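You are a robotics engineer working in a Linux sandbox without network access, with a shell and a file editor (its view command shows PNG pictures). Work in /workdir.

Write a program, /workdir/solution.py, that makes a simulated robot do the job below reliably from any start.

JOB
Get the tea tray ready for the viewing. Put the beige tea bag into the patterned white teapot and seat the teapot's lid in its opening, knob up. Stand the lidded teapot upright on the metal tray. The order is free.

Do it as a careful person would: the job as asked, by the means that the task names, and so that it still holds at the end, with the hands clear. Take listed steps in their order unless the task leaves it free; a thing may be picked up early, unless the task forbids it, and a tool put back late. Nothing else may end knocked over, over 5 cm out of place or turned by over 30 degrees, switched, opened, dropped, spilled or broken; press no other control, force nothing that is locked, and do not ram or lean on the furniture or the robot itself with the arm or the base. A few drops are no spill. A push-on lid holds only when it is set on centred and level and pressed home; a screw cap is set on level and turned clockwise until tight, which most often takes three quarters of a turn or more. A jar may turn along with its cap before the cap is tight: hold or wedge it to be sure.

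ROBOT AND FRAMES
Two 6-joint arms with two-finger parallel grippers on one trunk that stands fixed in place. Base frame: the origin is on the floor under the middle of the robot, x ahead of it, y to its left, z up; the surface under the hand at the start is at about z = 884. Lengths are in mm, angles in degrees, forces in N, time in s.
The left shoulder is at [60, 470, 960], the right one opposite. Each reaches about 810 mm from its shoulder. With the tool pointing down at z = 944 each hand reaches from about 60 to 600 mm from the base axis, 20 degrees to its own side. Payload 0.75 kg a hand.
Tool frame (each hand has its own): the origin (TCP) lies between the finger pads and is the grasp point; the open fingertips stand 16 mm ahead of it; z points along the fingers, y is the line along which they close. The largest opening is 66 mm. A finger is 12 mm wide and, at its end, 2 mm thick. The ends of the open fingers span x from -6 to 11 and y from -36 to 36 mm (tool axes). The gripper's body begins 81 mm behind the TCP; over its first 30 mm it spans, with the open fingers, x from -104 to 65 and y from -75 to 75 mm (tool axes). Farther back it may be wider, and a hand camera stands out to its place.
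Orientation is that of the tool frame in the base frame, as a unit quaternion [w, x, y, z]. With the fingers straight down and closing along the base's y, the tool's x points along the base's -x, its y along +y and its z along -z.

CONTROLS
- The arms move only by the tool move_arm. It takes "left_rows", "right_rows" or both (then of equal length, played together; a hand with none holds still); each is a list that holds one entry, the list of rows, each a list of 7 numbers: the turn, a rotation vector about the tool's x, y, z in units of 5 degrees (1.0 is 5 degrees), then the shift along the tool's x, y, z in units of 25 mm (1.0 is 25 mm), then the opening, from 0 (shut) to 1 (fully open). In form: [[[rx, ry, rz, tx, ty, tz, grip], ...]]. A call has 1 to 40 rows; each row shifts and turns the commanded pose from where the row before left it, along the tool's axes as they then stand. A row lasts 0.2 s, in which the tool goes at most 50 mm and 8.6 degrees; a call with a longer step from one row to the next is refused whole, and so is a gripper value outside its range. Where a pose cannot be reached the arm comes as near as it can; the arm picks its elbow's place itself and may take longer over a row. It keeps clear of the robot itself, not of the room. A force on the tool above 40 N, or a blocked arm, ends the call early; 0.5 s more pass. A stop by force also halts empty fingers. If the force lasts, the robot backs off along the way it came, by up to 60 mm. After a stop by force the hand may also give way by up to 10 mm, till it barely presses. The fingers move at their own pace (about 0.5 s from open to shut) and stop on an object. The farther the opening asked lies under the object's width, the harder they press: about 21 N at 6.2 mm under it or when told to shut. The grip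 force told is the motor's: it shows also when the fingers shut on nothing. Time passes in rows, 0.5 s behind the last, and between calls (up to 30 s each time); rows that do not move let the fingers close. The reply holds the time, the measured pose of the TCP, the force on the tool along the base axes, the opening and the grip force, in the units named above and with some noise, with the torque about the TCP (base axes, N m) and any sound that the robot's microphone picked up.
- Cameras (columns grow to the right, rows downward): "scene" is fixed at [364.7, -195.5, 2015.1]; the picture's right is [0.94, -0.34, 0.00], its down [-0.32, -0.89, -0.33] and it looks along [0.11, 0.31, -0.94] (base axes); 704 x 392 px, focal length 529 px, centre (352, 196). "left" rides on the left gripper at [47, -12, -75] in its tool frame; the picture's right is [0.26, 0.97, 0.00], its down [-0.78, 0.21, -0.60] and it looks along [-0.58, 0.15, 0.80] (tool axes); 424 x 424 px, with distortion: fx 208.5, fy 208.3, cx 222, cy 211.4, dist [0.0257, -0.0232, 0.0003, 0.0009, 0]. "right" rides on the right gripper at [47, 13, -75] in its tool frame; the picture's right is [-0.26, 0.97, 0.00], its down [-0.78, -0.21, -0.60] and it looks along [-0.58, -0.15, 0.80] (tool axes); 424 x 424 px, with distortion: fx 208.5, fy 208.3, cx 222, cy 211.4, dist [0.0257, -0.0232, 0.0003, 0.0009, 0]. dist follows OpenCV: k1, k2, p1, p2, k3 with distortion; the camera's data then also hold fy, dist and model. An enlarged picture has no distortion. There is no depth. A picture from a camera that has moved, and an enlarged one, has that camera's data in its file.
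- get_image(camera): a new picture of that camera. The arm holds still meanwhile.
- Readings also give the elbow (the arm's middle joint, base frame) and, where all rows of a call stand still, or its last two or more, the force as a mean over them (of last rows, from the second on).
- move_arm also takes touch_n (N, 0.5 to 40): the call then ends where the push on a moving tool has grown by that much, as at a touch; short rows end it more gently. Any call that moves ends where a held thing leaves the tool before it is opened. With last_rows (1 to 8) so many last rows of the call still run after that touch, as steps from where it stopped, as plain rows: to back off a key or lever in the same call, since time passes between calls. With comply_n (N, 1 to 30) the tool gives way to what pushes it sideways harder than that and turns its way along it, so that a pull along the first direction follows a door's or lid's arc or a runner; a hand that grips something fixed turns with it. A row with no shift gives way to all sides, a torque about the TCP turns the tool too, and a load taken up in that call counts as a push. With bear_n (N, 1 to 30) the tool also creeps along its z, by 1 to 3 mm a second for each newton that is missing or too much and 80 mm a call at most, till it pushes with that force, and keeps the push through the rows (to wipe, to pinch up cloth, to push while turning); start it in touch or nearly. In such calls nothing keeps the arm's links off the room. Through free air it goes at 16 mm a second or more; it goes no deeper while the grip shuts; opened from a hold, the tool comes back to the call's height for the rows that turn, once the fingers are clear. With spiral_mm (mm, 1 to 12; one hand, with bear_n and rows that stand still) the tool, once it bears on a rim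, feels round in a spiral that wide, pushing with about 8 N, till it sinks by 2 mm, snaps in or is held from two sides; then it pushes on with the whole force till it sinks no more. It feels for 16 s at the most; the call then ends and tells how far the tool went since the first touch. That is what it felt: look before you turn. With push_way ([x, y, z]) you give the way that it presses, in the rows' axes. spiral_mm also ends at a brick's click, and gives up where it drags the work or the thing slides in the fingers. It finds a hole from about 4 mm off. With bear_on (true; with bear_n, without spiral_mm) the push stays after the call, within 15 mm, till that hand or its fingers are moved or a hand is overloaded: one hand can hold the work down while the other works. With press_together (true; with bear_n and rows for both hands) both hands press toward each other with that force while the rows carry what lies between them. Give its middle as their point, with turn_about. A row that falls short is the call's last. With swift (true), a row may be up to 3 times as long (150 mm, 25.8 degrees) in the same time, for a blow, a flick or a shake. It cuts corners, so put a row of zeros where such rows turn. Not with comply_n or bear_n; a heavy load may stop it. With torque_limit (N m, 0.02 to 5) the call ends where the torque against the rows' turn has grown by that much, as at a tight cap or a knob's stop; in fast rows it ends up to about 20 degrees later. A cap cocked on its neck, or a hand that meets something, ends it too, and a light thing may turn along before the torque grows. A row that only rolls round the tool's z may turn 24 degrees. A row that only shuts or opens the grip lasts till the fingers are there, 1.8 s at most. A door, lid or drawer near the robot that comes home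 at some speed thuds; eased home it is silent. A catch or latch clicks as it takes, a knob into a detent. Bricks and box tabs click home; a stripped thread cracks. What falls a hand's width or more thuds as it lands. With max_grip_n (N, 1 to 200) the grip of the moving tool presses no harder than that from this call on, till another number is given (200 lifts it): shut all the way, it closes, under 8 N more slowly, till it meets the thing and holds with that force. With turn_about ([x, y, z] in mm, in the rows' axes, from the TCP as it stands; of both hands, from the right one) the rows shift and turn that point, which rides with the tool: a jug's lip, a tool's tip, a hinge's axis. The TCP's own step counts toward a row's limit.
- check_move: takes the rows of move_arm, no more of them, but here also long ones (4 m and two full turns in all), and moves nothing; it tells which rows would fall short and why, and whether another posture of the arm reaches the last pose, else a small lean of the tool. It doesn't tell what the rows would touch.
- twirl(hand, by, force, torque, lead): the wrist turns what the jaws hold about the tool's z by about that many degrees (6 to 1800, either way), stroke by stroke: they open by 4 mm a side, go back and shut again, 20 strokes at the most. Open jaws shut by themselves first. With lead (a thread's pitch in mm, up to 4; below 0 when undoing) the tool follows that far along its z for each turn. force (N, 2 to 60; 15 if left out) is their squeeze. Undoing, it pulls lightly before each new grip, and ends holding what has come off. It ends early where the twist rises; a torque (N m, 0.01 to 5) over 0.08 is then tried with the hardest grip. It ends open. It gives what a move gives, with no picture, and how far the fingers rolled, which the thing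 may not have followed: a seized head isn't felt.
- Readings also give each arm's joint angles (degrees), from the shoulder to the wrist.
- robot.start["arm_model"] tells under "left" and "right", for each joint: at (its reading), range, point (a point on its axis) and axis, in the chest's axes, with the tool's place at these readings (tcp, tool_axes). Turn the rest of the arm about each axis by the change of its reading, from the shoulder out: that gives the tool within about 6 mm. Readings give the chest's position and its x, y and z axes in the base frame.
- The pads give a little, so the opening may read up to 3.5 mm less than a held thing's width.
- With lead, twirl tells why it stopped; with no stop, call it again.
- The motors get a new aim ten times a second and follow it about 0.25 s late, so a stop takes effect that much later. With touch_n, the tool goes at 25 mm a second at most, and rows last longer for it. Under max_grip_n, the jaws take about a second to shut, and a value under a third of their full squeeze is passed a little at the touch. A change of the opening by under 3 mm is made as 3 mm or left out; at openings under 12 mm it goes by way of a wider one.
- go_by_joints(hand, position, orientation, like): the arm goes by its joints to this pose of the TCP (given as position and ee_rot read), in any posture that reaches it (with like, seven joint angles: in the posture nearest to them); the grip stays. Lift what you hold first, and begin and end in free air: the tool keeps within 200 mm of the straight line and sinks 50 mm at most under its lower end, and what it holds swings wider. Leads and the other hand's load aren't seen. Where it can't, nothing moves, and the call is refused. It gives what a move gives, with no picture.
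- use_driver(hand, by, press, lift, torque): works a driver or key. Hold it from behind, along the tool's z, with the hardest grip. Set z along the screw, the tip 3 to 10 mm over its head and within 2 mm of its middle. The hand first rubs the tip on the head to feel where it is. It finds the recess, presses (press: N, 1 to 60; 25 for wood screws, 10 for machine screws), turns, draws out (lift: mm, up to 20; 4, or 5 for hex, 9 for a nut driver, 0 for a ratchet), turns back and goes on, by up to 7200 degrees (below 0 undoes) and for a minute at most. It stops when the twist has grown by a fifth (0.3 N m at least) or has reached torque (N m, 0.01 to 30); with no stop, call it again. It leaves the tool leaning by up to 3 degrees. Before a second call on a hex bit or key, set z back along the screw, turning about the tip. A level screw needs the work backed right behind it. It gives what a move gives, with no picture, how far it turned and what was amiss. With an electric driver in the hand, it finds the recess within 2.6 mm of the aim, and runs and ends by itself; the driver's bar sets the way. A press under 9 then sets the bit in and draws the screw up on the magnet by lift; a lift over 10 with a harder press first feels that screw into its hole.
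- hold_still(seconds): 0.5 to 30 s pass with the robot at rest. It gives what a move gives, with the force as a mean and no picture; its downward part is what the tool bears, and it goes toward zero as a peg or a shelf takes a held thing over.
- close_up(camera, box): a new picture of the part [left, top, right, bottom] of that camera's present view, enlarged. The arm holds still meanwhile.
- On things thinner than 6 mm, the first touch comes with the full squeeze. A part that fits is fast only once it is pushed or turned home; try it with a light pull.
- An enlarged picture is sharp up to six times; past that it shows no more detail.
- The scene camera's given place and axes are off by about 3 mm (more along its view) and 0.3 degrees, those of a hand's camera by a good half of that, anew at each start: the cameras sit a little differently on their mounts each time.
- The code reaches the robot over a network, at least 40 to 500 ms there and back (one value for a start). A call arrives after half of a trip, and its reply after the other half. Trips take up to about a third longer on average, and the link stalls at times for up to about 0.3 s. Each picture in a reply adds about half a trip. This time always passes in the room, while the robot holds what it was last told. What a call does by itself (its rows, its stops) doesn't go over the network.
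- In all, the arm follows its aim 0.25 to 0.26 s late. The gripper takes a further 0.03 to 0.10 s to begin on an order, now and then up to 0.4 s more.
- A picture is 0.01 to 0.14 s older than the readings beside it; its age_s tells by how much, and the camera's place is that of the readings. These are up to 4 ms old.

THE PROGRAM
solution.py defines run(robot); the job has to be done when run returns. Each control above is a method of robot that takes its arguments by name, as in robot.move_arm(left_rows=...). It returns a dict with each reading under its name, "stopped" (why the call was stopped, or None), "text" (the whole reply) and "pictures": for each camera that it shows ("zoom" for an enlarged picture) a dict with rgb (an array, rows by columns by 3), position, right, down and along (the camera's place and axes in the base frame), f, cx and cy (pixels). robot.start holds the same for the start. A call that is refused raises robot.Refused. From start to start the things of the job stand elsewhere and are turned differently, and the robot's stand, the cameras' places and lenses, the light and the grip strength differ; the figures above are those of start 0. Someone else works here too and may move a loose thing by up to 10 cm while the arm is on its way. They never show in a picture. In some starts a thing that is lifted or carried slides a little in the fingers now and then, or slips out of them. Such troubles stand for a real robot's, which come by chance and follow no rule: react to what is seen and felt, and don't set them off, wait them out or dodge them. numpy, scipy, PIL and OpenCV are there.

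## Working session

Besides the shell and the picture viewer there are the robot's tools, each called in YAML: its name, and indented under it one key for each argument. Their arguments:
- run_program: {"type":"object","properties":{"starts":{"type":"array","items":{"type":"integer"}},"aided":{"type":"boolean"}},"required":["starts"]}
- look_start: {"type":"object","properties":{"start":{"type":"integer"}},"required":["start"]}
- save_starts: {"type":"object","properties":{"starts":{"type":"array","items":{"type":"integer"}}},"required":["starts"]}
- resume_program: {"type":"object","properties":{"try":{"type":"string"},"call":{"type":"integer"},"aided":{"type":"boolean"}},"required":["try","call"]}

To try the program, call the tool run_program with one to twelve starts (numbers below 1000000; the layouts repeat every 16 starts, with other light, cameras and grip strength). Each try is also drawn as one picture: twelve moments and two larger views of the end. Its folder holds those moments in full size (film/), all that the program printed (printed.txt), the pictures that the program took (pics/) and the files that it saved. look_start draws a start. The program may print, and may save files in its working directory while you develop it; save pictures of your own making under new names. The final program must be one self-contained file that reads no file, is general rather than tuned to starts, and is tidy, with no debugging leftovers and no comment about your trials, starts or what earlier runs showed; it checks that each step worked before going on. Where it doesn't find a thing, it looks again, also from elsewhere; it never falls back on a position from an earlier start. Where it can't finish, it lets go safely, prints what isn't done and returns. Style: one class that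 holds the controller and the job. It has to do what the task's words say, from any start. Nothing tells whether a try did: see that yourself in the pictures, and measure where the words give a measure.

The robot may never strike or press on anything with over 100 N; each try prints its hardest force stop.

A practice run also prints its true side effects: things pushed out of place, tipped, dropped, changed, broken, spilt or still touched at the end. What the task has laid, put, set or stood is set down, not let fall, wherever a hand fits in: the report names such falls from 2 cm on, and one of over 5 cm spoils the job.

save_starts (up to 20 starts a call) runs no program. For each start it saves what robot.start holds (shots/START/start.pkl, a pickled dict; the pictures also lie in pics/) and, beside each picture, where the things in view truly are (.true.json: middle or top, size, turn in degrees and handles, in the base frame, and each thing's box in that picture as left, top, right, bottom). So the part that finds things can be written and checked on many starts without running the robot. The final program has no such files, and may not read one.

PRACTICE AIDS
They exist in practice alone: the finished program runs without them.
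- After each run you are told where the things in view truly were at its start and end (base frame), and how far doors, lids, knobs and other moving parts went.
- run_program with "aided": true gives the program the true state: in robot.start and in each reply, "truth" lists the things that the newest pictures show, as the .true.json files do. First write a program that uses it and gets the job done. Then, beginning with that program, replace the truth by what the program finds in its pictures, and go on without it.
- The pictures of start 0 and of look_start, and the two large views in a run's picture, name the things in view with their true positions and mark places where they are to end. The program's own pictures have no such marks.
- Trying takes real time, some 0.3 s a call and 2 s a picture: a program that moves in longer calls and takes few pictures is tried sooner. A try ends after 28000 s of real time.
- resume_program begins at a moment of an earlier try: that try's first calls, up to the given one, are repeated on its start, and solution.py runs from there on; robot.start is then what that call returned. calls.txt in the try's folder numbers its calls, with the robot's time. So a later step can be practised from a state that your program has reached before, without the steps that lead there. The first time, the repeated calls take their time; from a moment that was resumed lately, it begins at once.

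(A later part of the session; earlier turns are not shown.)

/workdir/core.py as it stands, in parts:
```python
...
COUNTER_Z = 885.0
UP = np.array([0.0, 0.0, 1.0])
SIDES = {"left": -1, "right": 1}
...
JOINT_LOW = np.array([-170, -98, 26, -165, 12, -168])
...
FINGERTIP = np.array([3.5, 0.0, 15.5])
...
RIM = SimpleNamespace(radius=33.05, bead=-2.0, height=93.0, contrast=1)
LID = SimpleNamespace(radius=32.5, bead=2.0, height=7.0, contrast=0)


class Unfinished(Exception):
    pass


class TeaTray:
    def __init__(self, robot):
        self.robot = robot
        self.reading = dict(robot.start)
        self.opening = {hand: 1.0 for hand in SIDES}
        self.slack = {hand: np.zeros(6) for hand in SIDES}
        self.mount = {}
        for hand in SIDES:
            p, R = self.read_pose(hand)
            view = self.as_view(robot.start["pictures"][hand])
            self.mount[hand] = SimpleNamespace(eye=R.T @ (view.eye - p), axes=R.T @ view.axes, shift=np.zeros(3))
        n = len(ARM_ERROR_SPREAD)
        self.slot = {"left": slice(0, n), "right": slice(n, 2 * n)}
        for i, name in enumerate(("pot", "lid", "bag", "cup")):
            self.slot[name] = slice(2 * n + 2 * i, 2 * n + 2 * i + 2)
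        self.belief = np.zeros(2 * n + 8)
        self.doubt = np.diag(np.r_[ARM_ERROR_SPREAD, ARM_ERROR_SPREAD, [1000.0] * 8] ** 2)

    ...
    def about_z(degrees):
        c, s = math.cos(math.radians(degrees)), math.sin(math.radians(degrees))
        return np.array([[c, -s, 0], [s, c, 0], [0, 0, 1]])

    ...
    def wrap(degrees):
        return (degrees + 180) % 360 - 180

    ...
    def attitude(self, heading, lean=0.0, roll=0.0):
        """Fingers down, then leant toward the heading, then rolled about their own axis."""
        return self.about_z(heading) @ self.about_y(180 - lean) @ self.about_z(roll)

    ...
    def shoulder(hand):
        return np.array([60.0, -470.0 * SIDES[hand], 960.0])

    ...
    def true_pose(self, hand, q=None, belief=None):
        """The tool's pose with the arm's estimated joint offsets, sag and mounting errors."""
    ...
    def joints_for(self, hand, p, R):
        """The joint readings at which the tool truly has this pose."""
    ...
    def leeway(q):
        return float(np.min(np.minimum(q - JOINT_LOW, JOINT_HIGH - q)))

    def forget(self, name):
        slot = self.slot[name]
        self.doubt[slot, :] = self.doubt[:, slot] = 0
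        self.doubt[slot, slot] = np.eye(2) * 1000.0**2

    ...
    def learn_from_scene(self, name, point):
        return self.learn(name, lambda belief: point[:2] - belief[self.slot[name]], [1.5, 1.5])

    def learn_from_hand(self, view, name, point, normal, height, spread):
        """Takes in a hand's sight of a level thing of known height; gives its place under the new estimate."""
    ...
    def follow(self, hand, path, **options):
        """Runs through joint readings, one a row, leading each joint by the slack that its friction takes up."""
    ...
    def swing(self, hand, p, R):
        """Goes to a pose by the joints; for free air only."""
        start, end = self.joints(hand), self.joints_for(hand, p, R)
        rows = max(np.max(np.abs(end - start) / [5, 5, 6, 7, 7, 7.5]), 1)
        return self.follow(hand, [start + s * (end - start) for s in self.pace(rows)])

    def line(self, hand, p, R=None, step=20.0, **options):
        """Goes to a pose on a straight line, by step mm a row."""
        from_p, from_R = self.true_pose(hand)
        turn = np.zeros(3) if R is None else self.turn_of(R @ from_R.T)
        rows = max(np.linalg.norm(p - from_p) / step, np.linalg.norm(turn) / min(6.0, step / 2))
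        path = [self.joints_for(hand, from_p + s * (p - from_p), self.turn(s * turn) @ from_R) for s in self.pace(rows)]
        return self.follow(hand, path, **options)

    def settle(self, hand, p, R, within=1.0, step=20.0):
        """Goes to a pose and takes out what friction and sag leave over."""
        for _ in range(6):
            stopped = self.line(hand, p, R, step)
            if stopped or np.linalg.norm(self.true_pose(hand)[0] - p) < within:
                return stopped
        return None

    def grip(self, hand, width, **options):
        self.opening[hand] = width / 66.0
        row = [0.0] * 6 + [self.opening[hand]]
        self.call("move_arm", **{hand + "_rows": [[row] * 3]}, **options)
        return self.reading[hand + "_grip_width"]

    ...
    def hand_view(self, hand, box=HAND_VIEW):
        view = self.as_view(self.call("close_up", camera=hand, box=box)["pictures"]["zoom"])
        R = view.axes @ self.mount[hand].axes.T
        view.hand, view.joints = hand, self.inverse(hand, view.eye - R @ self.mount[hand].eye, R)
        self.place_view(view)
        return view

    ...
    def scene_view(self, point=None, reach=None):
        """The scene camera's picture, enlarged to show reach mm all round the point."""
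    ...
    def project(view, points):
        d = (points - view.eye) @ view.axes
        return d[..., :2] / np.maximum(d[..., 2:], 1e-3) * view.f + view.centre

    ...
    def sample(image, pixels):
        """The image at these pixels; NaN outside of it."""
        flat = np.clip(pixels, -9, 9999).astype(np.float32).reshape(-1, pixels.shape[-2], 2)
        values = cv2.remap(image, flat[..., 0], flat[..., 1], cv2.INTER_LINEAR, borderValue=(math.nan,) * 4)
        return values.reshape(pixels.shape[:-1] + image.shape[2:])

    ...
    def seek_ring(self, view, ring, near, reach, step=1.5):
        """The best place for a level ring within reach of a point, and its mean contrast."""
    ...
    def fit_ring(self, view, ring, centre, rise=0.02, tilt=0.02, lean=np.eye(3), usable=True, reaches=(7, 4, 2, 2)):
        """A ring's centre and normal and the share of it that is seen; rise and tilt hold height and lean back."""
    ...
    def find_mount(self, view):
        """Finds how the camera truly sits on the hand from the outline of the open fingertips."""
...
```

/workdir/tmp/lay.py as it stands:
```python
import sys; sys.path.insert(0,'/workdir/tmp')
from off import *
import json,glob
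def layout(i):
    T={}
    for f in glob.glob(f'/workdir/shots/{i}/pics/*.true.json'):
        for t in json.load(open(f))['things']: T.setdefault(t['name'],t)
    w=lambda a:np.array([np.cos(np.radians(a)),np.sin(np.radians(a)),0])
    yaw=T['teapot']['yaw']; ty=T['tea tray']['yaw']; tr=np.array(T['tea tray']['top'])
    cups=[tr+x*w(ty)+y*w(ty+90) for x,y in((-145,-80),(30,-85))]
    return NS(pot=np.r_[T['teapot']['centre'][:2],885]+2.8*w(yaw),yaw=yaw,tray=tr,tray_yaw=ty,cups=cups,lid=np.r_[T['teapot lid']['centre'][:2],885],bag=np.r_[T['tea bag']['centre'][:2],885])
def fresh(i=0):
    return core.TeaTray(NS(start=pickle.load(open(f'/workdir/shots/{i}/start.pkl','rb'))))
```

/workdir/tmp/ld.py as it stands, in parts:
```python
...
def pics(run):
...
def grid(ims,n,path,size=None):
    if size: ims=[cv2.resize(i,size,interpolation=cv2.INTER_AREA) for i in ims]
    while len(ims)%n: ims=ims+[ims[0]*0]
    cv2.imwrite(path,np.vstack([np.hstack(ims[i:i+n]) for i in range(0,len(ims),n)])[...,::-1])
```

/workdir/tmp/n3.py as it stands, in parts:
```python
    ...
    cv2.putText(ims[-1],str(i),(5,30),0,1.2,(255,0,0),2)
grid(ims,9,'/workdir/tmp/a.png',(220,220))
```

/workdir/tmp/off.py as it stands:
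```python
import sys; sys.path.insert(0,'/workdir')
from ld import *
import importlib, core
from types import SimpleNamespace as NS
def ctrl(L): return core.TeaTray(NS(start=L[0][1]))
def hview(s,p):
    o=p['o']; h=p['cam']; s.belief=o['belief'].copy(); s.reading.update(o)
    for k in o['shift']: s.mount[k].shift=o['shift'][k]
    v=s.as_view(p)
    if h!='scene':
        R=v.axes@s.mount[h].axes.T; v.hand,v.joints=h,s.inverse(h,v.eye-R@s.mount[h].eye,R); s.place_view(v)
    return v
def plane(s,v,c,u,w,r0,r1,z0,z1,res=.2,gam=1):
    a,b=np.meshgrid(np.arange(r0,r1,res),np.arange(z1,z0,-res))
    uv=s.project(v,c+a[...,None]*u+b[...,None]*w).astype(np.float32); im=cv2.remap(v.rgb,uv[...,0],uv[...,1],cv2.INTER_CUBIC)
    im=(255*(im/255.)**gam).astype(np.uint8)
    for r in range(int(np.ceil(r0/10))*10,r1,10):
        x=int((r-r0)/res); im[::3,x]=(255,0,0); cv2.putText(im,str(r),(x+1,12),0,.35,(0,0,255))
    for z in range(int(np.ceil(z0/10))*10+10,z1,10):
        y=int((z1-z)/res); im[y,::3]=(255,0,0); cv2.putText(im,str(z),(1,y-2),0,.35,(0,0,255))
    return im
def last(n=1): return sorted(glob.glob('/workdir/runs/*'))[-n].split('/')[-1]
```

```bash
cd /workdir && cat > tmp/n5.py <<'EOF'
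from lay import *
L,P=pics('008_start8')
print([(p['tag'],p['cam'],p['rgb'].shape) for p in P][:14])
L4,P4=pics('004_start14')
print([(p['tag'],p['cam'],p['rgb'].shape,round(p['f'])) for p in P4])
ims=[p['rgb'] for p in P if p['cam']=='left' and p['tag'] in('shut','up')][:4]
grid(ims,4,'/workdir/tmp/a.png',(480,480))
for k,o in L[1:6]:
    print(k,o['args'].keys(),repr(o['text'][:700]))
EOF
cd tmp && python n5.py; cat ../runs/008_start8/calls.txt | head -20
```

```text
[('', 'left', (424, 424, 3)), ('', 'left', (424, 424, 3)), ('', 'left', (424, 424, 3)), ('', 'left', (424, 424, 3)), ('shut', 'left', (424, 424, 3)), ('shut', 'scene', (392, 704, 3)), ('up', 'left', (424, 424, 3)), ('up', 'scene', (392, 704, 3)), ('', 'scene', (392, 704, 3)), ('', 'scene', (392, 704, 3)), ('shut', 'left', (424, 424, 3)), ('shut', 'scene', (392, 704, 3)), ('up', 'left', (424, 424, 3)), ('up', 'scene', (392, 704, 3))]
[('full', 'scene', (392, 704, 3), 485), ('wide', 'scene', (392, 704, 3), 966), ('pot', 'scene', (392, 704, 3), 1698), ('lid', 'scene', (392, 704, 3), 2926), ('bag', 'scene', (392, 704, 3), 2926), ('tray', 'scene', (392, 704, 3), 966), ('lid', 'left', (424, 424, 3), 268), ('lid_full', 'left', (424, 424, 3), 208), ('lid', 'left', (424, 424, 3), 268), ('lid', 'left', (424, 424, 3), 268), ('pot', 'left', (424, 424, 3), 268), ('pot_full', 'left', (424, 424, 3), 208), ('pot', 'left', (424, 424, 3), 268), ('pot', 'left', (424, 424, 3), 268), ('pot', 'left', (424, 424, 3), 268), ('pot', 'left', (424, 424, 3), 268), ('tray', 'left', (424, 424, 3), 268), ('tray_full', 'left', (424, 424, 3), 208), ('pot', 'left', (424, 424, 3), 268), ('bag', 'right', (424, 424, 3), 268), ('bag_full', 'right', (424, 424, 3), 208), ('bag', 'right', (424, 424, 3), 268)]
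move dict_keys(['left_rows']) "t: 2.6\nleft_position: [321.7, 158.2, 1076.3]\nleft_ee_rot: [0.075, 0.419, 0.904, -0.032]\nleft_force: [1.8, -0.5, 6.4]\nleft_ft_torque: [0.3, 0.23, 0.05]\nleft_grip_width: 66.1\nleft_grip_force: 0.1\nleft_joint angles: [50.1, 3.0, 0.0, 83.7, -0.3, 83.9, 0.3]\nleft_elbow: [108.0, 411.9, 1256.0]\nright_position: [300.3, -469.6, 1158.3]\nright_ee_rot: [-0.004, 0.0, 1.0, -0.002]\nright_force: [1.1, 0.8, -0.4]\nright_ft_torque: [0.09, -0.01, 0.02]\nright_grip_width: 66.1\nright_grip_force: 0.1\nright_joint angles: [0.2, -19.2, 0.0, 90.8, -0.2, 108.9, 0.1]\nright_elbow: [17.0, -470.0, 1263.1]\nleft joints allow a turn about the tool's z of: [170.0, -170.0]\nchest position: [0.1, -0.0, 960.0]\nchest axes: [[1.0, 0.0"
pic dict_keys(['camera', 'box']) '1.28 times; it has an f, cx and cy of its own'
move dict_keys(['left_rows']) "t: 5.2\nleft_position: [328.9, 149.1, 1038.3]\nleft_ee_rot: [0.035, 0.776, 0.629, 0.028]\nleft_force: [-8.8, 12.0, -6.5]\nleft_ft_torque: [-0.3, -0.24, 0.0]\nleft_grip_width: 66.1\nleft_grip_force: 0.1\nleft_joint angles: [51.6, 8.9, 0.0, 83.0, -3.3, 84.3, -50.2]\nleft_elbow: [125.1, 387.9, 1246.9]\nright_position: [300.3, -469.7, 1158.2]\nright_ee_rot: [-0.004, 0.0, 1.0, -0.002]\nright_force: [1.0, 0.0, 0.2]\nright_ft_torque: [0.07, 0.02, 0.01]\nright_grip_width: 66.1\nright_grip_force: 0.0\nright_joint angles: [0.2, -19.2, 0.0, 90.8, -0.2, 108.9, 0.1]\nright_elbow: [17.0, -470.0, 1263.1]\nleft joints allow a turn about the tool's z of: [120.0, -220.0]\nchest position: [0.1, -0.0, 960.0]\nchest axes: [[1.0, 0"
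pic dict_keys(['camera', 'box']) '1.28 times; it has an f, cx and cy of its own'
move dict_keys(['left_rows']) "t: 6.5\nleft_position: [330.1, 211.4, 1034.6]\nleft_ee_rot: [0.024, 0.743, 0.668, 0.029]\nleft_force: [10.4, -10.9, 5.1]\nleft_ft_torque: [0.21, 0.3, 0.06]\nleft_grip_width: 66.1\nleft_grip_force: 0.1\nleft_joint angles: [45.5, 1.0, 0.0, 93.7, -3.3, 82.4, -50.2]\nleft_elbow: [104.8, 424.1, 1259.0]\nright_position: [300.3, -469.7, 1158.2]\nright_ee_rot: [-0.004, 0.0, 1.0, -0.002]\nright_force: [0.9, 0.2, -0.3]\nright_ft_torque: [0.08, 0.04, -0.02]\nright_grip_width: 66.1\nright_grip_force: 0.0\nright_joint angles: [0.2, -19.2, 0.0, 90.8, -0.2, 108.9, 0.1]\nright_elbow: [17.0, -470.0, 1263.1]\nleft joints allow a turn about the tool's z of: [120.0, -220.0]\nchest position: [0.1, -0.0, 960.0]\nchest axes: [[1.0, "
1 2.6 s move_arm
2 2.7 s close_up
3 5.2 s move_arm
4 5.3 s close_up
5 6.5 s move_arm
6 6.8 s close_up
7 9.2 s move_arm
8 9.3 s close_up
9 12.6 s move_arm
10 14.0 s move_arm
11 15.3 s move_arm
12 16.5 s move_arm
13 17.9 s move_arm
14 18.0 s close_up
15 18.1 s close_up
16 20.6 s move_arm
17 21.4 s move_arm
18 21.5 s close_up
19 21.6 s close_up
20 26.2 s hold_still
```

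View /workdir/tmp/a.png

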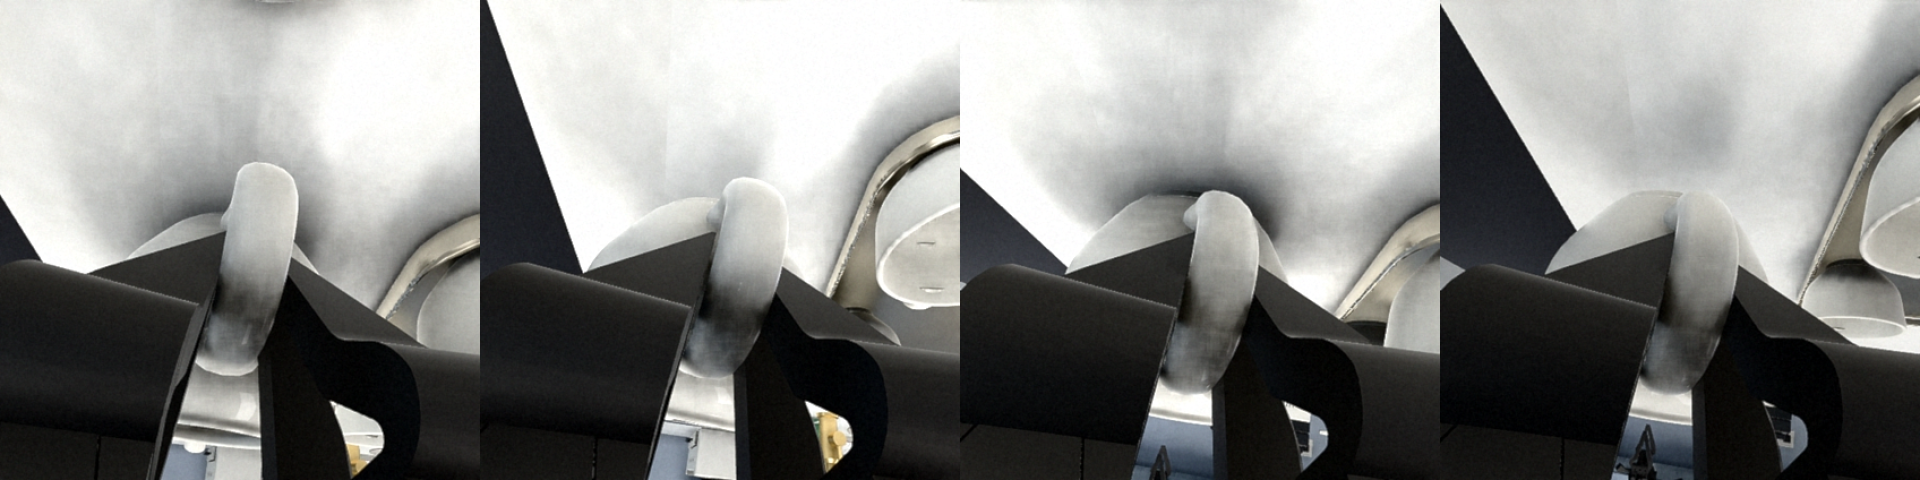

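```bash
cd /workdir && python - <<'EOF'
s=open('core.py').read()
s=s.replace('''LID = SimpleNamespace(radius=32.5, bead=2.0, height=7.0, contrast=0)
''','''LID = SimpleNamespace(radius=32.5, bead=2.0, height=7.0, contrast=0)
CUP = SimpleNamespace(radius=41.5, bead=-1.5, height=60.5, contrast=1)
LID_SEAT, KNOB_HEIGHT = 90.0, 28.0
TRAY_FLAT, TRAY_FLOOR, TRAY_RIM = np.array([165.0, 105.0]), 4.0, 16.0
CLEAR_Z = COUNTER_Z + 200

# Ways to hold the pot: side (0 handle, 180 spout), the fingertips' place from its axis and foot, lean and roll.
BRACED = SimpleNamespace(side=0, out=59.0, up=39.0, lean=40.0, roll=0.0)
PINCHES = [SimpleNamespace(side=0, out=88.0, up=55.0, lean=lean, roll=roll)
           for lean, roll in ((0, 0), (0, 180), (-20, 0), (-20, 180))]
# The held pot as upright columns: place along and across the handle's way, radius, height of the underside.
POT_COLUMNS = np.array([[0, 0, 47, 0], [0, 0, 56, 16], [-70, 0, 13, 35], [-90, 0, 9, 58], [62, 0, 8, 11],
                        [88, 0, 11, 28], [70, 20, 11, 32], [70, -20, 11, 32], [95, 20, 16, 52], [95, -20, 16, 52]])
''')
open('core.py','w').write(s)
EOF
cat > job.py <<'EOF'

    # ---- getting about

    def reaches(self, hand, poses):
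        return min(self.leeway(self.joints_for(hand, p, R)) for p, R in poses)

    def stance(self, hand, points, headings=None, rolls=(0,), most=60):
        """The most upright attitude in which the TCP reaches all the points and can back off from them."""
        if headings is None:
            headings = [self.heading(points[0] - self.shoulder(hand))]
        for lean in range(0, most + 1, 3):
            options = [self.attitude(heading, lean, roll) for heading in headings for roll in rolls]
            for R in options:
                if self.reaches(hand, [(p - back * R[:, 2], R) for p in points for back in (0, 70)]) > 10:
                    return R
        return None

    def overhead(self, hand, p, R):
        """The pose raised to the height for free travel, and drawn in if that is out of reach."""
        p = np.r_[p[:2], max(p[2], CLEAR_Z)]
        inward = self.way(self.heading(self.shoulder(hand) - p))
        while self.joints_for(hand, p, R)[2] < JOINT_LOW[2] + 5:
            p = p + 10 * inward
        return p

    def rise(self, hand):
        p, R = self.true_pose(hand)
        if p[2] < CLEAR_Z - 15:
            self.line(hand, self.overhead(hand, p, R), R, 30)

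    def travel(self, hand, p, R):
        """Goes over everything to a pose in free air."""
        self.rise(hand)
        top = self.overhead(hand, p, R)
        self.swing(hand, top, R)
        if top[2] > p[2] + 1:
            self.line(hand, p, R, 25)

    def park(self, hand):
        heading = -60 * SIDES[hand]
        place = self.shoulder(hand) + 240 * self.way(heading) + 210 * UP
        if np.linalg.norm(self.true_pose(hand)[0] - place) > 60:
            self.travel(hand, place, self.attitude(heading))

    def touch_down(self, hand, depth, step=1.5):
        """Sinks in small steps until the tool stalls; tells whether it did so within that depth."""
        start, R = self.true_pose(hand)
        z, owed = start[2], 0.0
        while z > start[2] - depth:
            if self.line(hand, np.r_[start[:2], z - step], R):
                return True
            sunk = z - self.true_pose(hand)[0][2]
            z, owed = z - sunk, max(0.0, owed + 0.75 * step - sunk)
            self.note('touch', round(z, 1), round(sunk, 2), self.reading[hand + "_force"])
            if owed > 1.3:
                return True
        return False

    # ---- the tea bag

    def put_bag_in(self):
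        hand, R = self.hand_for_bag()
        self.take_up(hand)
        self.calibrate(hand)
        hand, R = self.hand_for_bag([hand])
        self.travel(hand, self.bag.at - 70 * R[:, 2], R)
        for back in (70, 35):
            self.line(hand, self.bag.at - back * R[:, 2], R)
            self.see_bag(hand)
            hand, R = self.hand_for_bag([hand])
        self.grip(hand, 56)
        self.settle(hand, self.bag.at + 9 * UP - R @ FINGERTIP, R)
        self.touch_down(hand, 18)
        self.line(hand, self.true_pose(hand)[0] + 2 * UP)
        self.grip(hand, 0)
        self.note('bag grip', self.reading[hand + "_grip_width"], self.reading[hand + "_grip_force"])
        self.line(hand, self.true_pose(hand)[0] - 40 * R[:, 2])
        self.peek(hand, 'bag held')
        mouth = self.pot.at + RIM.height * UP
        R = self.stance(hand, [mouth, mouth + 20 * UP])
        self.travel(hand, mouth + 70 * UP - 40 * R[:, 0], R)
        self.see_pot(hand)
        mouth = self.pot.at + RIM.height * UP
        self.line(hand, mouth + 25 * UP - R @ FINGERTIP, R)
        self.peek(hand, 'bag over')
        self.settle(hand, mouth + 15 * UP - R @ FINGERTIP, R)
        self.line(hand, mouth - 30 * UP - R @ FINGERTIP, R, 8)
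        for depth, width in ((30, 22), (18, 36), (5, 48)):
            self.line(hand, mouth - depth * UP - R @ FINGERTIP, R, 8)
            self.grip(hand, width)
            self.peek(hand, 'bag release')
        self.line(hand, mouth + 50 * UP, R)
        self.grip(hand, 66)
        self.peek(hand, 'bag in')

    def hand_for_bag(self, hands=tuple(SIDES)):
        best = None
        for hand in hands:
            out = self.heading(self.bag.at - self.shoulder(hand))
            square = out + (self.bag.yaw - out + 45) % 90 - 45
            R = self.stance(hand, [self.bag.at + 15 * UP], [square, (square + out) / 2])
            over = self.stance(hand, [self.pot.at + (RIM.height + 20) * UP], most=30)
            if R is not None and over is not None:
                cost = (R[2, 2] + 1) + 6 * (over[2, 2] + 1)
                if best is None or cost < best[0]:
                    best = cost, hand, R
        return best[1:]

    def take_up(self, hand):
        for other in SIDES:
            if other != hand:
                self.park(other)

    def calibrate(self, hand):
        """Learns how the arm and its camera truly stand from looks at the pot."""
        if self.mount[hand].shift.any():
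            return
        for back, roll in ((110, 0), (70, 45), (60, -30)):
            self.look_at_pot(hand, back, roll)

    def look_at_pot(self, hand, back, roll=0):
        for _ in range(3):
            top = self.pot.at + RIM.height * UP
            R = self.stance(hand, [top + 30 * UP], rolls=(roll, 0))
            if np.linalg.norm(self.true_pose(hand)[0] - top) > 200:
                self.travel(hand, top - back * R[:, 2], R)
            else:
                self.line(hand, top - back * R[:, 2], R)
            self.see_pot(hand)
            if np.linalg.norm(self.pot.at + RIM.height * UP - top) < 25:
                return

    # ---- the lid

    def put_lid_on(self):
        hand = "left"
        self.take_up(hand)
        self.calibrate(hand)
        knob, seated = self.lid + KNOB_HEIGHT * UP, self.pot.at + (LID_SEAT + KNOB_HEIGHT) * UP
        lean = max(math.degrees(math.acos(-self.stance(hand, [p])[2, 2])) for p in (knob, seated + 15 * UP))
        R = self.attitude(self.heading(knob - self.shoulder(hand)), lean)
        self.travel(hand, knob - 80 * R[:, 2], R)
        for back in (80, 35):
            self.line(hand, self.lid + KNOB_HEIGHT * UP - back * R[:, 2], R)
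            self.see_lid(hand)
        self.grip(hand, 36)
        pad = FINGERTIP - [0, 0, 6.5]
        self.settle(hand, self.lid + KNOB_HEIGHT * UP - R @ pad, R, 0.6, 10)
        self.grip(hand, 0)
        self.note('lid grip', self.reading[hand + "_grip_width"], self.reading[hand + "_grip_force"])
        p, R = self.true_pose(hand)
        held, level = R.T @ (self.lid - p), R
        self.line(hand, p + 15 * UP, R, 8)
        self.peek(hand, 'lid held')
        R = self.about_z(self.heading(seated - self.shoulder(hand)) - self.heading(knob - self.shoulder(hand))) @ level
        seat = self.pot.at + LID_SEAT * UP
        self.travel(hand, seat + 40 * UP + 55 * R[:, 1] - R @ held, R)
        self.see_pot(hand)
        seat = self.pot.at + LID_SEAT * UP
        self.line(hand, seat + 25 * UP + 45 * R[:, 1] - R @ held, R)
        self.see_pot(hand)
        seat = self.pot.at + LID_SEAT * UP
        self.line(hand, seat + 18 * UP - R @ held, R)
        self.settle(hand, seat + 8 * UP - R @ held, R, 0.5, 8)
        self.peek(hand, 'lid over')
        self.touch_down(hand, 12)
        self.peek(hand, 'lid down')
        self.grip(hand, 36)
        self.line(hand, self.true_pose(hand)[0] - 45 * R[:, 2], R)
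        self.grip(hand, 66)
        self.pot.lidded = True
        self.see_pot(hand)

    # ---- the pot

    def hold_pose(self, hold, at, yaw):
        R = self.attitude(yaw + hold.side + 180, hold.lean, hold.roll)
        return at + hold.out * self.way(yaw + hold.side) + hold.up * UP - R @ FINGERTIP, R

    def on_tray(self, points):
        """Points in the tray's own axes."""
        return (points[..., :2] - self.tray.at[:2]) @ self.about_z(self.tray.yaw)[:2, :2]

    def room(self, places, lift):
        """How far the held pot stays from the cups and the tray's rim at places (x, y, yaw), lift above the counter."""
        c, s = np.cos(np.radians(places[..., 2:])), np.sin(np.radians(places[..., 2:]))
        along, across, radius, underside = POT_COLUMNS.T
        columns = places[..., None, :2] + np.stack([c * along - s * across, s * along + c * across], axis=-1)
        gaps = np.full(columns.shape[:-1], 99.0)
        for cup in self.cups:
            for centre, size in ((cup, 44), (cup + 60 * self.way(self.tray.yaw), 10)):
                gap = np.linalg.norm(columns - centre[:2], axis=-1) - radius - size
                gaps = np.where(underside + lift < 78, np.minimum(gaps, gap), gaps)
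        return gaps.min(axis=-1), np.linalg.norm(np.maximum(np.abs(self.on_tray(columns)) - TRAY_FLAT - 15, 0), axis=-1) - radius

    def carry_reach(self, hand, hold, places, lift):
        return self.reaches(hand, [self.hold_pose(hold, np.r_[x, y, COUNTER_Z + lift], yaw) for x, y, yaw in places])

    def can_take(self, hand, hold):
        p, R = self.hold_pose(hold, self.pot.at, self.pot.yaw)
        return self.reaches(hand, [(p, R), (p - 45 * R[:, 2], R), (p - 45 * R[:, 2] + 50 * UP, R)])

    def tray_places(self, hand):
        """The best places (x, y, yaw) on the tray for this hand, with their margins."""
        grid = np.array([[x, y, 0] for x in range(-120, 121, 10) for y in range(-60, 61, 10)])
        spots = self.tray.at + grid @ self.about_z(self.tray.yaw).T
        places = np.array([[*spot[:2], self.heading(self.shoulder(hand) - spot) + turn]
                           for spot in spots for turn in range(-60, 61, 10)])
        margin = np.minimum(self.room(places, TRAY_FLOOR)[0], (TRAY_FLAT - np.abs(self.on_tray(places))).min(axis=1) - 35)
        found = []
        for i in np.argsort(-margin):
            if margin[i] < 8 or (len(found) > 8 and margin[i] < found[8][0]):
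                break
            if np.linalg.norm(places[i, :2] - self.shoulder(hand)[:2]) < 800:
                reach = min(self.carry_reach(hand, BRACED, [places[i]], lift) for lift in (0, 45))
                if reach > 4:
                    found.append((min(margin[i], 1.6 * reach), places[i]))
                    found.sort(key=lambda item: -item[0])
        return found[:8]

    def route(self, hand, hold, start, goal, lift):
        """The roomiest way through one stop between two places that the arm can follow, and its room."""
        middle = (start + goal) / 2
        shifts = np.array([[x, y, turn] for x in range(-150, 151, 30) for y in range(-240, 241, 30) for turn in (-40, 0, 40)])
        stops = middle + shifts
        stops = stops[stops[:, 0] >= min(start[0], goal[0])]
        s = np.linspace(0, 1, 16)[:, None, None]
        ways = np.concatenate([start + s * (stops - start), stops + s[1:] * (goal - stops)]).swapaxes(0, 1)
        room = self.room(ways, lift)[0].min(axis=1)
        length = np.linalg.norm(np.diff(ways, axis=1), axis=2).sum(axis=1)
        for i in np.argsort(0.03 * length - np.minimum(room, 30))[:60]:
            if room[i] > 5 and self.carry_reach(hand, hold, ways[i, ::2], lift) > 3:
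                return room[i], ways[i]
        return -99, None

    def plan_carry(self):
        start = np.r_[self.pot.at[:2], self.pot.yaw]
        best = None
        for hand in SIDES:
            reach = self.can_take(hand, BRACED)
            if reach < 6:
                continue
            for margin, goal in self.tray_places(hand)[:3]:
                goal = np.r_[goal[:2], start[2] + self.wrap(goal[2] - start[2])]
                for lift, penalty in ((35, 0), (95, 15)):
                    room, way = self.route(hand, BRACED, start, goal, lift)
                    if way is not None:
                        score = min(margin, room, 2 * reach, 25) - penalty + (3 if self.mount[hand].shift.any() else 0)
                        if best is None or score > best.score:
                            best = SimpleNamespace(score=score, hand=hand, hold=BRACED, way=way, lift=lift)
                        break
        return best

    def put_pot_on_tray(self):
        plan = self.plan_carry()
        self.note('plan', plan and (plan.hand, round(plan.score), plan.lift, plan.way[[0, 15, -1]].round().tolist()))
        if plan is None:
            return
        hand = plan.hand
        self.take_up(hand)
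        self.calibrate(hand)
        self.look_at_cups(hand)
        self.look_at_pot(hand, 70)
        plan = self.plan_carry()
        p, R = self.hold_pose(BRACED, self.pot.at, self.pot.yaw)
        self.travel(hand, p - 45 * R[:, 2] + 50 * UP, R)
        self.peek(hand, 'handle far')
        self.grip(hand, 40)
        self.line(hand, p - 45 * R[:, 2], R)
        self.peek(hand, 'handle near')
        self.settle(hand, p + 6 * self.way(self.pot.yaw), R, 1.0, 10)
        self.line(hand, p, R, 4)
        self.grip(hand, 0)
        self.note('pot grip', self.reading[hand + "_grip_width"], self.reading[hand + "_grip_force"])
        self.peek(hand, 'pot shut')
        self.settle(hand, p + plan.lift * UP, R, 2, 8)
        self.peek(hand, 'pot up')
        for part in (plan.way[1:8], plan.way[8:16], plan.way[16:23], plan.way[23:]):
            poses = [self.hold_pose(BRACED, np.r_[x, y, COUNTER_Z + plan.lift], yaw) for x, y, yaw in part]
            self.follow(hand, [self.joints_for(hand, p, R) for p, R in poses])
            self.peek(hand, 'pot carried')
        x, y, yaw = plan.way[-1]
        p, R = self.hold_pose(BRACED, np.r_[x, y, COUNTER_Z + TRAY_FLOOR], yaw)
        self.settle(hand, p + 14 * UP, R, 1.5, 6)
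        self.touch_down(hand, 25, 2)
        self.peek(hand, 'pot down')
        self.grip(hand, 30)
        p = self.true_pose(hand)[0]
        self.line(hand, p - 60 * R[:, 2], R, 12)
        self.grip(hand, 66)
        self.pot.at, self.pot.yaw = np.r_[x, y, COUNTER_Z + TRAY_FLOOR], yaw
        self.rise(hand)
        self.look_at_pot(hand, 70)
        self.park(hand)

    def look_at_cups(self, hand):
        cup = min(self.cups, key=lambda cup: np.linalg.norm(cup - self.shoulder(hand)))
        top = cup + CUP.height * UP
        R = self.stance(hand, [top + 30 * UP], most=50)
        if R is not None:
            self.travel(hand, top - 70 * R[:, 2], R)
            self.see_cup(hand, cup)
EOF
cat > dev.py <<'EOF'

import pickle
np.set_printoptions(precision=1,suppress=True,linewidth=160)
class Dev(TeaTray):
    def __init__(s,robot):
        s.log=[('start',robot.start)]; s.T={}; s.tag=''; s.notes=[]
        s.eat(robot.start)
        super().__init__(robot)
    def eat(s,o):
        for t in o.get('truth',[]) or []:
            if t['name']=='teacup':
                s.T['cups']=[c for c in s.T.get('cups',[]) if np.linalg.norm(np.subtract(c['centre'],t['centre']))>60]+[t]
            else: s.T.setdefault(t['name'],{}).update(t)
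    def call(s,control,**a):
        o=super().call(control,**a); s.eat(o)
        s.log.append(('pic' if o.get('pictures') else 'move',dict(o,tag=s.tag,cam=a.get('camera'),args=a,belief=s.belief.copy(),shift={h:m.shift for h,m in s.mount.items()},T=pickle.loads(pickle.dumps(s.T)))))
        if o.get('stopped'): s.note('   STOP',o['stopped'])
        return o
    def note(s,*a): s.notes.append(' '.join(str(x) for x in ('#%d'%(len(s.log)-1),)+a))
    def save(s):
        pickle.dump(s.log,open('log.pkl','wb')); open('notes.txt','w').write('\n'.join(s.notes)+'\n')
    def pot_truth(s):
        t=s.T['teapot']; return np.r_[t['centre'][:2],t['centre'][2]-47]+2.8*s.way(t['yaw']),t['yaw']
    def tr(s):
        b,p,l=s.T.get('tea bag',{}),s.T['teapot'],s.T['teapot lid']
        return 'bag %s pot %s %s tilt %s lid %s tilt %s'%(b.get('centre'),p['centre'],p['yaw'],p['tilt'],l['centre'],l['tilt'])
    def peek(s,h,tag):
        s.tag=tag; s.hand_view(h,[0,0,424,424])
        if tag.startswith(('pot','handle')) or tag in('lid down','bag in'): s.scene_view(np.array(s.T['teapot']['centre']),200)
        s.tag=''; s.note(tag,s.true_pose(h)[0],'w',s.reading[h+'_grip_width'],s.tr())
    def survey(s):
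        for h in SIDES: s.park(h)
        s.tag='full'; s.scene_view(); s.tag='wide'; s.scene_view(np.array([520,140,900.]),400)
        for n,k,r in(('pot','teapot',130),('lid','teapot lid',60),('bag','tea bag',60)):
            s.tag=n; s.scene_view(np.array(s.T[k]['centre']),r)
        s.tag='tray'; s.scene_view(np.array(s.T['tea tray']['top']),230); s.tag=''
        at,yaw=s.pot_truth(); at[2]=885
        s.pot=SimpleNamespace(at=at,yaw=yaw,lidded=False); s.learn_from_scene('pot',at)
        s.lid=np.r_[s.T['teapot lid']['centre'][:2],885.]; s.bag=SimpleNamespace(at=np.r_[s.T['tea bag']['centre'][:2],885.],yaw=0)
        t=s.T['tea tray']; s.tray=SimpleNamespace(at=np.array(t['top']),yaw=t['yaw'])
        s.cups=[s.tray.at+s.about_z(t['yaw'])@[x,y,0] for x,y in((-145,-80),(30,-85))]
    def see_pot(s,h):
        s.tag='see pot lidded' if s.pot.lidded else 'see pot'; v=s.hand_view(h); s.tag=''
        if not s.mount[h].shift.any(): s.note('mount',s.find_mount(v),s.mount[h].shift)
        c,yaw=s.pot_truth(); c[2]=s.pot.at[2]
        if np.linalg.norm(c-s.pot.at)>15:
            s.note('POT MOVED',s.pot.at,c); s.forget('pot'); s.pot.at=c; s.pot.yaw=yaw
            return s.see_pot(h)
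        ring,up=(LID,LID_SEAT+LID.height) if s.pot.lidded else (RIM,RIM.height)
        x,_=s.seek_ring(v,ring,c+up*UP,30 if not s.pot.lidded else 9); x,n,q=s.fit_ring(v,ring,x); x0=x-c-up*UP
        if q>.5:
            x=s.learn_from_hand(v,'pot',x,n,c[2]+up,[.7,.7,1.2,3,3] if s.pot.lidded else [.7,.7,.9,.7,.7]); s.pot.at=np.r_[x[:2],c[2]]
        s.pot.yaw=yaw
        s.note('see pot',x0,np.degrees(n[:2]),round(q,2),'->',x-c-up*UP)
    def see_lid(s,h):
        s.tag='see lid'; v=s.hand_view(h); s.tag=''
        c=np.r_[s.T['teapot lid']['centre'][:2],885.]
        if np.linalg.norm(c-s.lid)>15:
            s.note('LID MOVED',s.lid,c); s.forget('lid'); s.lid=c
            return
        x,_=s.seek_ring(v,LID,c+7*UP,20); x,n,q=s.fit_ring(v,LID,x); x0=x-c-7*UP
        if q>.5:
            x=s.learn_from_hand(v,'lid',x,n,892,[.7,.7,1.2,3,3]); s.lid=np.r_[x[:2],885]
        s.note('see lid',x0,np.degrees(n[:2]),round(q,2),'->',x-c-7*UP)
    def see_cup(s,h,c):
        s.tag='see cup'; v=s.hand_view(h); s.tag=''
        x,_=s.seek_ring(v,CUP,c+CUP.height*UP,30); x,n,q=s.fit_ring(v,CUP,x)
        s.note('see cup',x-c-CUP.height*UP,np.degrees(n[:2]),round(q,2))
    def see_bag(s,h):
        s.tag='see bag'; v=s.hand_view(h); s.tag=''
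        c=np.r_[s.T['tea bag']['centre'][:2],885.]
        if np.linalg.norm(c-s.bag.at)>15: s.note('BAG MOVED',s.bag.at,c)
        g=np.arange(-60,60.1,1.); P=c+8*UP+np.stack(np.meshgrid(g,g,[0.]),-1)[:,:,0]
        im=s.sample(v.rgb.astype(np.float32),s.project(v,P)); y=np.nan_to_num((im[...,0]-im[...,2])/(im.sum(-1)+60)); y=cv2.GaussianBlur(y,(0,0),1)
        ok=np.nan_to_num(im.mean(-1))>90; y=(y-np.median(y[ok]))*ok
        m=(y>.5*np.percentile(y,96)).astype(np.uint8); cs=cv2.findContours(m,0,1)[0]
        (u,w),sz,ang=cv2.minAreaRect(max(cs,key=cv2.contourArea))
        s.bag.at=c+[u-60,w-60,0]; s.bag.yaw=ang; s.note('see bag',s.bag.at-c,np.array(sz),round(ang))
EOF
cat > exp.py <<'EOF'
def run(robot):
    s=Dev(robot)
    try:
        s.survey(); s.put_bag_in(); s.put_lid_on(); s.put_pot_on_tray()
    finally: s.save()
EOF
cat > build.sh <<'EOF'
cat core.py job.py dev.py exp.py > solution.py
EOF
sh build.sh; cat > tmp/n6.py <<'EOF'
from lay import *
import time, solution
for i in range(16):
    s=solution.Dev(NS(start=pickle.load(open(f'/workdir/shots/{i}/start.pkl','rb'))))
    L=layout(i); s.pot=NS(at=L.pot,yaw=L.yaw); s.tray=NS(at=L.tray,yaw=L.tray_yaw); s.cups=L.cups; s.bag=NS(at=L.bag,yaw=0)
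    t=time.time(); plan=s.plan_carry(); h,R=s.hand_for_bag()
    print(i,h,round(np.degrees(np.arccos(-R[2,2]))),round(time.time()-t,1), plan and (plan.hand, round(plan.score), plan.lift, plan.way[[0, 15, -1]].round().tolist()))
EOF
cd tmp && python n6.py
```

```text
0 left 18 0.2 ('left', 25, 35, [[442.0, 145.0, 51.0], [554.0, 183.0, 129.0], [667.0, 220.0, 208.0]])
1 right 0 0.2 ('right', 25, 35, [[382.0, 38.0, -79.0], [490.0, 25.0, -104.0], [597.0, 12.0, -128.0]])Traceback (most recent call last):
  File "/workdir/tmp/n6.py", line 6, in <module>
    t=time.time(); plan=s.plan_carry(); h,R=s.hand_for_bag()
                                            ~~~~~~~~~~~~~~^^
  File "/workdir/solution.py", line 488, in hand_for_bag
    return best[1:]
           ~~~~^^^^
TypeError: 'NoneType' object is not subscriptable
```

```bash
cd /workdir && sed -i 's/(RIM.height + 20) \* UP\], most=30)/(RIM.height + 20) * UP], most=45)/' job.py && sh build.sh && cd tmp && python n6.py
```

```text
0 left 18 0.2 ('left', 25, 35, [[442.0, 145.0, 51.0], [554.0, 183.0, 129.0], [667.0, 220.0, 208.0]])
1 right 0 0.2 ('right', 25, 35, [[382.0, 38.0, -79.0], [490.0, 25.0, -104.0], [597.0, 12.0, -128.0]])
2 right 0 1.0 ('left', 8, 95, [[435.0, 67.0, 72.0], [582.0, 141.0, 106.0], [729.0, 215.0, 139.0]])
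3 right 0 1.3 ('right', 20, 35, [[394.0, 12.0, -175.0], [596.0, -162.0, -200.0], [678.0, -36.0, -145.0]])
4 left 3 0.3 ('left', 10, 95, [[382.0, 193.0, -169.0], [537.0, 205.0, -205.0], [692.0, 216.0, -242.0]])
5 left 33 0.2 ('left', 25, 35, [[370.0, 66.0, 50.0], [503.0, 95.0, 80.0], [636.0, 124.0, 109.0]])
6 left 33 0.3 ('right', 20, 35, [[333.0, 167.0, -106.0], [485.0, 92.0, -123.0], [637.0, 16.0, -140.0]])
7 right 0 0.5 ('left', 20, 35, [[319.0, -40.0, 77.0], [557.0, 242.0, 66.0], [675.0, 44.0, 135.0]])
8 left 6 0.2 ('left', 10, 95, [[328.0, 150.0, 90.0], [453.0, 173.0, 91.0], [577.0, 195.0, 92.0]])
9 left 21 0.3 ('left', 10, 95, [[325.0, 227.0, -178.0], [495.0, 211.0, -211.0], [666.0, 195.0, -244.0]])
10 left 15 0.2 ('right', 25, 35, [[291.0, 188.0, -109.0], [407.0, 147.0, -114.0], [522.0, 106.0, -119.0]])
11 left 6 0.0 None
12 left 21 1.3 ('right', 25, 35, [[344.0, 137.0, -146.0], [502.0, -187.0, -110.0], [660.0, -31.0, -154.0]])
13 left 12 0.0 None
14 left 12 0.2 ('left', 25, 35, [[350.0, 150.0, 117.0], [500.0, 116.0, 122.0], [651.0, 82.0, 127.0]])
15 left 6 0.0 None
```

run_program:
  starts: [4]
  aided: true

```text
start 4: the program ran to its end; ended at 164 s after 157 calls; force stops 1, the hardest at 40 N; side effects: teapot was let fall 4 cm into its place; picture: runs/010_start4/film.png
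truly, at the start (base frame, mm): tea bag middle [400.0, 30.0, 890.0]; teapot middle [385.0, 194.0, 932.0], turned -169.0 degrees; teapot lid middle [364.0, 352.0, 901.0], turned 140.0 degrees; tea tray top [652.0, 216.0, 889.0], turned -90.0 degrees; teacup middle [572.0, 349.0, 920.0], turned -90.0 degrees; teacup middle [567.0, 174.0, 920.0], turned -90.0 degrees
truly, at the end (base frame, mm): tea bag middle [684.0, 230.0, 903.0]; teapot middle [692.0, 215.0, 936.0], turned 118.0 degrees; teapot lid middle [689.0, 217.0, 992.0], turned 50.0 degrees; tea tray top [652.0, 216.0, 889.0], turned -90.0 degrees
truly, parts that move: top island drawer slides from 0 (shut) to 424 (open) mm: 0 at the start, 0 to 0 on the way, 0 at the end; dishwasher door turns from 0 (shut) to 88 (open) degrees: -0 at the start, -0 to -0 on the way, -0 at the end
```

```bash
cd /workdir && cat runs/010_start4/notes.txt; ls runs
```

```text
#10 mount True [-1.   2.1 -1.3]
#10 see pot [ 1.4 -3.  -0.4] [-1.9  1.1] 1.0 -> [-0.3  0.1  0. ]
#12 POT MOVED [382.  193.6 885. ] [422.3 235.4 885. ]
#13 see pot [-2.9  1.7  1.2] [1.6 0.7] 1.0 -> [-2.2  0.9  0.9]
#15 see pot [-1.2  0.2 -1. ] [-1.2 -1.3] 1.0 -> [-1.   0.1 -0.5]
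#17 see pot [0.  1.1 0.4] [2.  0.5] 0.98 -> [-0.3  1.1  0.2]
#22 see bag [-1.   0.5  0. ] [37. 44.] 90
#24 see bag [-1.5  0.5  0. ] [37. 43.] 90
#32 touch 906.8 1.5 [7.8, -9.0, 3.7]
#33 touch 906.5 0.29 [-5.6, 7.6, -3.2]
#34 touch 904.5 2.0 [10.5, -14.8, 3.9]
#35 touch 902.3 2.21 [0.3, 0.5, 2.3]
#36 touch 900.7 1.61 [-9.4, 10.2, 4.8]
#37 touch 900.9 -0.21 [-2.5, 4.6, 2.8]
#39 bag grip 0.6 27.7
#41 bag held [399.3  27.7 935.3] w 0.6 bag [400.0, 30.0, 934.0] pot [425.0, 236.0, 932.0] -168.0 tilt 0 lid [364.0, 352.0, 901.0] tilt 0
#45 see pot [-0.4  0.4  0.7] [1.6 3.3] 0.93 -> [-0.8 -0.1  0.2]
#47 bag over [ 425.   232.9 1018.1] w 0.3 bag [424.0, 236.0, 1016.0] pot [425.0, 236.0, 932.0] -168.0 tilt 0 lid [364.0, 352.0, 901.0] tilt 0
#52 bag release [424.1 234.1 963.6] w 22.3 bag [408.0, 232.0, 900.0] pot [425.0, 236.0, 932.0] -168.0 tilt 0 lid [364.0, 352.0, 901.0] tilt 0
#55 bag release [424.8 232.9 972. ] w 36.5 bag [408.0, 232.0, 899.0] pot [425.0, 236.0, 932.0] -168.0 tilt 0 lid [364.0, 352.0, 901.0] tilt 0
#58 bag release [424.6 233.3 986.9] w 48.4 bag [408.0, 232.0, 899.0] pot [425.0, 236.0, 932.0] -168.0 tilt 0 lid [364.0, 352.0, 901.0] tilt 0
#62 bag in [ 421.2  236.6 1027.1] w 66.1 bag [408.0, 232.0, 899.0] pot [425.0, 236.0, 932.0] -168.0 tilt 0 lid [364.0, 352.0, 901.0] tilt 0
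#67 see lid [-0.4  2.  -0.5] [-1.3 -1.7] 0.88 -> [-0.2  2.  -0.2]
#69 see lid [-0.3  0.7 -0. ] [-0.9 -1.7] 0.92 -> [-0.4  0.8  0. ]
#73 lid grip 14.5 28.4
#75 lid held [367.8 352.7 932.8] w 14.5 bag [408.0, 232.0, 899.0] pot [425.0, 236.0, 932.0] -168.0 tilt 0 lid [365.0, 354.0, 912.0] tilt 0
#79 see pot [-0.5  0.1 -2.4] [-1.4 -2.4] 0.71 -> [-0.5  0.4 -1.5]
#81 see pot [-0.7  0.4 -0.8] [-0.4 -2. ] 0.62 -> [-0.5  0.6 -0.5]
#89 lid over [ 424.7  234.4 1020.8] w 14.5 bag [408.0, 232.0, 899.0] pot [425.0, 236.0, 932.0] -168.0 tilt 0 lid [422.0, 236.0, 1000.0] tilt 1
#90 touch 1019.5 1.29 [2.6, -0.4, 6.0]
#91 touch 1018.2 1.3 [2.1, 0.0, 6.2]
#92 touch 1012.8 5.4 [13.7, -9.2, 4.9]
#93 touch 1012.0 0.8 [13.6, -8.2, 4.9]
#94 touch 1011.6 0.4 [14.3, -8.2, 4.0]
#95 touch 1009.3 2.32 [12.4, -9.0, 4.3]
#96 touch 1008.6 0.71 [14.5, -8.2, 10.0]
#98 lid down [ 425.4  234.2 1008.6] w 14.5 bag [408.0, 232.0, 899.0] pot [425.0, 236.0, 932.0] -168.0 tilt 0 lid [423.0, 236.0, 988.0] tilt 0
#102 see pot [-0.5  2.9  0.5] [2.7 5.6] 0.72 -> [-0.4  3.   0.5]
#102 plan ('left', 13, 95, [[422.0, 238.0, -168.0], [557.0, 227.0, -205.0], [692.0, 216.0, -242.0]])
#106 see cup [-1.9  1.2  6.5] [ 2.7 -0.4] 0.69
#108 see pot [-0.6  2.6 -0. ] [2.1 4.3] 0.76 -> [-0.6  2.6 -0. ]
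#113 handle far [ 329.1  218.4 1026. ] w 66.1 bag [408.0, 232.0, 899.0] pot [425.0, 236.0, 932.0] -168.0 tilt 0 lid [422.0, 238.0, 988.0] tilt 0
#117 handle near [329.  217.8 975.2] w 40.0 bag [408.0, 232.0, 899.0] pot [425.0, 236.0, 932.0] -168.0 tilt 0 lid [422.0, 238.0, 988.0] tilt 0
#124 pot grip 6.4 28.4
#126 pot shut [359.2 222.6 941.7] w 6.4 bag [410.0, 234.0, 900.0] pot [427.0, 240.0, 933.0] -168.0 tilt 1 lid [425.0, 242.0, 989.0] tilt 1
#130 pot up [ 355.9  224.3 1034.4] w 6.4 bag [407.0, 236.0, 992.0] pot [424.0, 241.0, 1025.0] -167.0 tilt 1 lid [422.0, 243.0, 1081.0] tilt 1
#133 pot carried [ 419.2  240.6 1037.7] w 6.4 bag [471.0, 235.0, 997.0] pot [489.0, 236.0, 1030.0] 175.0 tilt 1 lid [488.0, 240.0, 1085.0] tilt 1
#136 pot carried [ 498.3  253.9 1032.5] w 6.4 bag [546.0, 230.0, 993.0] pot [562.0, 225.0, 1026.0] 155.0 tilt 1 lid [562.0, 229.0, 1082.0] tilt 1
#139 pot carried [ 569.5  266.5 1031.6] w 6.4 bag [609.0, 231.0, 994.0] pot [623.0, 221.0, 1027.0] 138.0 tilt 1 lid [623.0, 225.0, 1083.0] tilt 1
#142 pot carried [ 663.6  276.  1032.5] w 6.4 bag [689.0, 230.0, 996.0] pot [698.0, 215.0, 1030.0] 118.0 tilt 1 lid [699.0, 218.0, 1085.0] tilt 1
#143    STOP stopped in row 7 (left hand): the force on the tool passed its limit at 40 N (the readings are from after the stop); the commanded pose is now the measured one
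#144 touch 991.1 1.6 [14.3, -2.0, 3.6]
#145 touch 988.4 2.69 [11.6, -1.9, 3.7]
#146 touch 987.1 1.29 [-6.1, 0.7, -2.4]
#147 touch 987.1 0.01 [1.3, -0.9, -4.4]
#149 pot down [663.8 277.5 987.1] w 6.7 bag [688.0, 231.0, 949.0] pot [699.0, 217.0, 982.0] 119.0 tilt 2 lid [702.0, 220.0, 1038.0] tilt 2
#155 see pot [-1.3 -0.4 -4. ] [ 0.2 -1.2] 0.7 -> [-1.4 -0.2 -1.6]
002_start0
003_start0
004_start0
004_start11
004_start13
004_start14
004_start2
004_start3
004_start7
004_start8
005_start1
006_start0
007_start8
008_start8
010_start4
```

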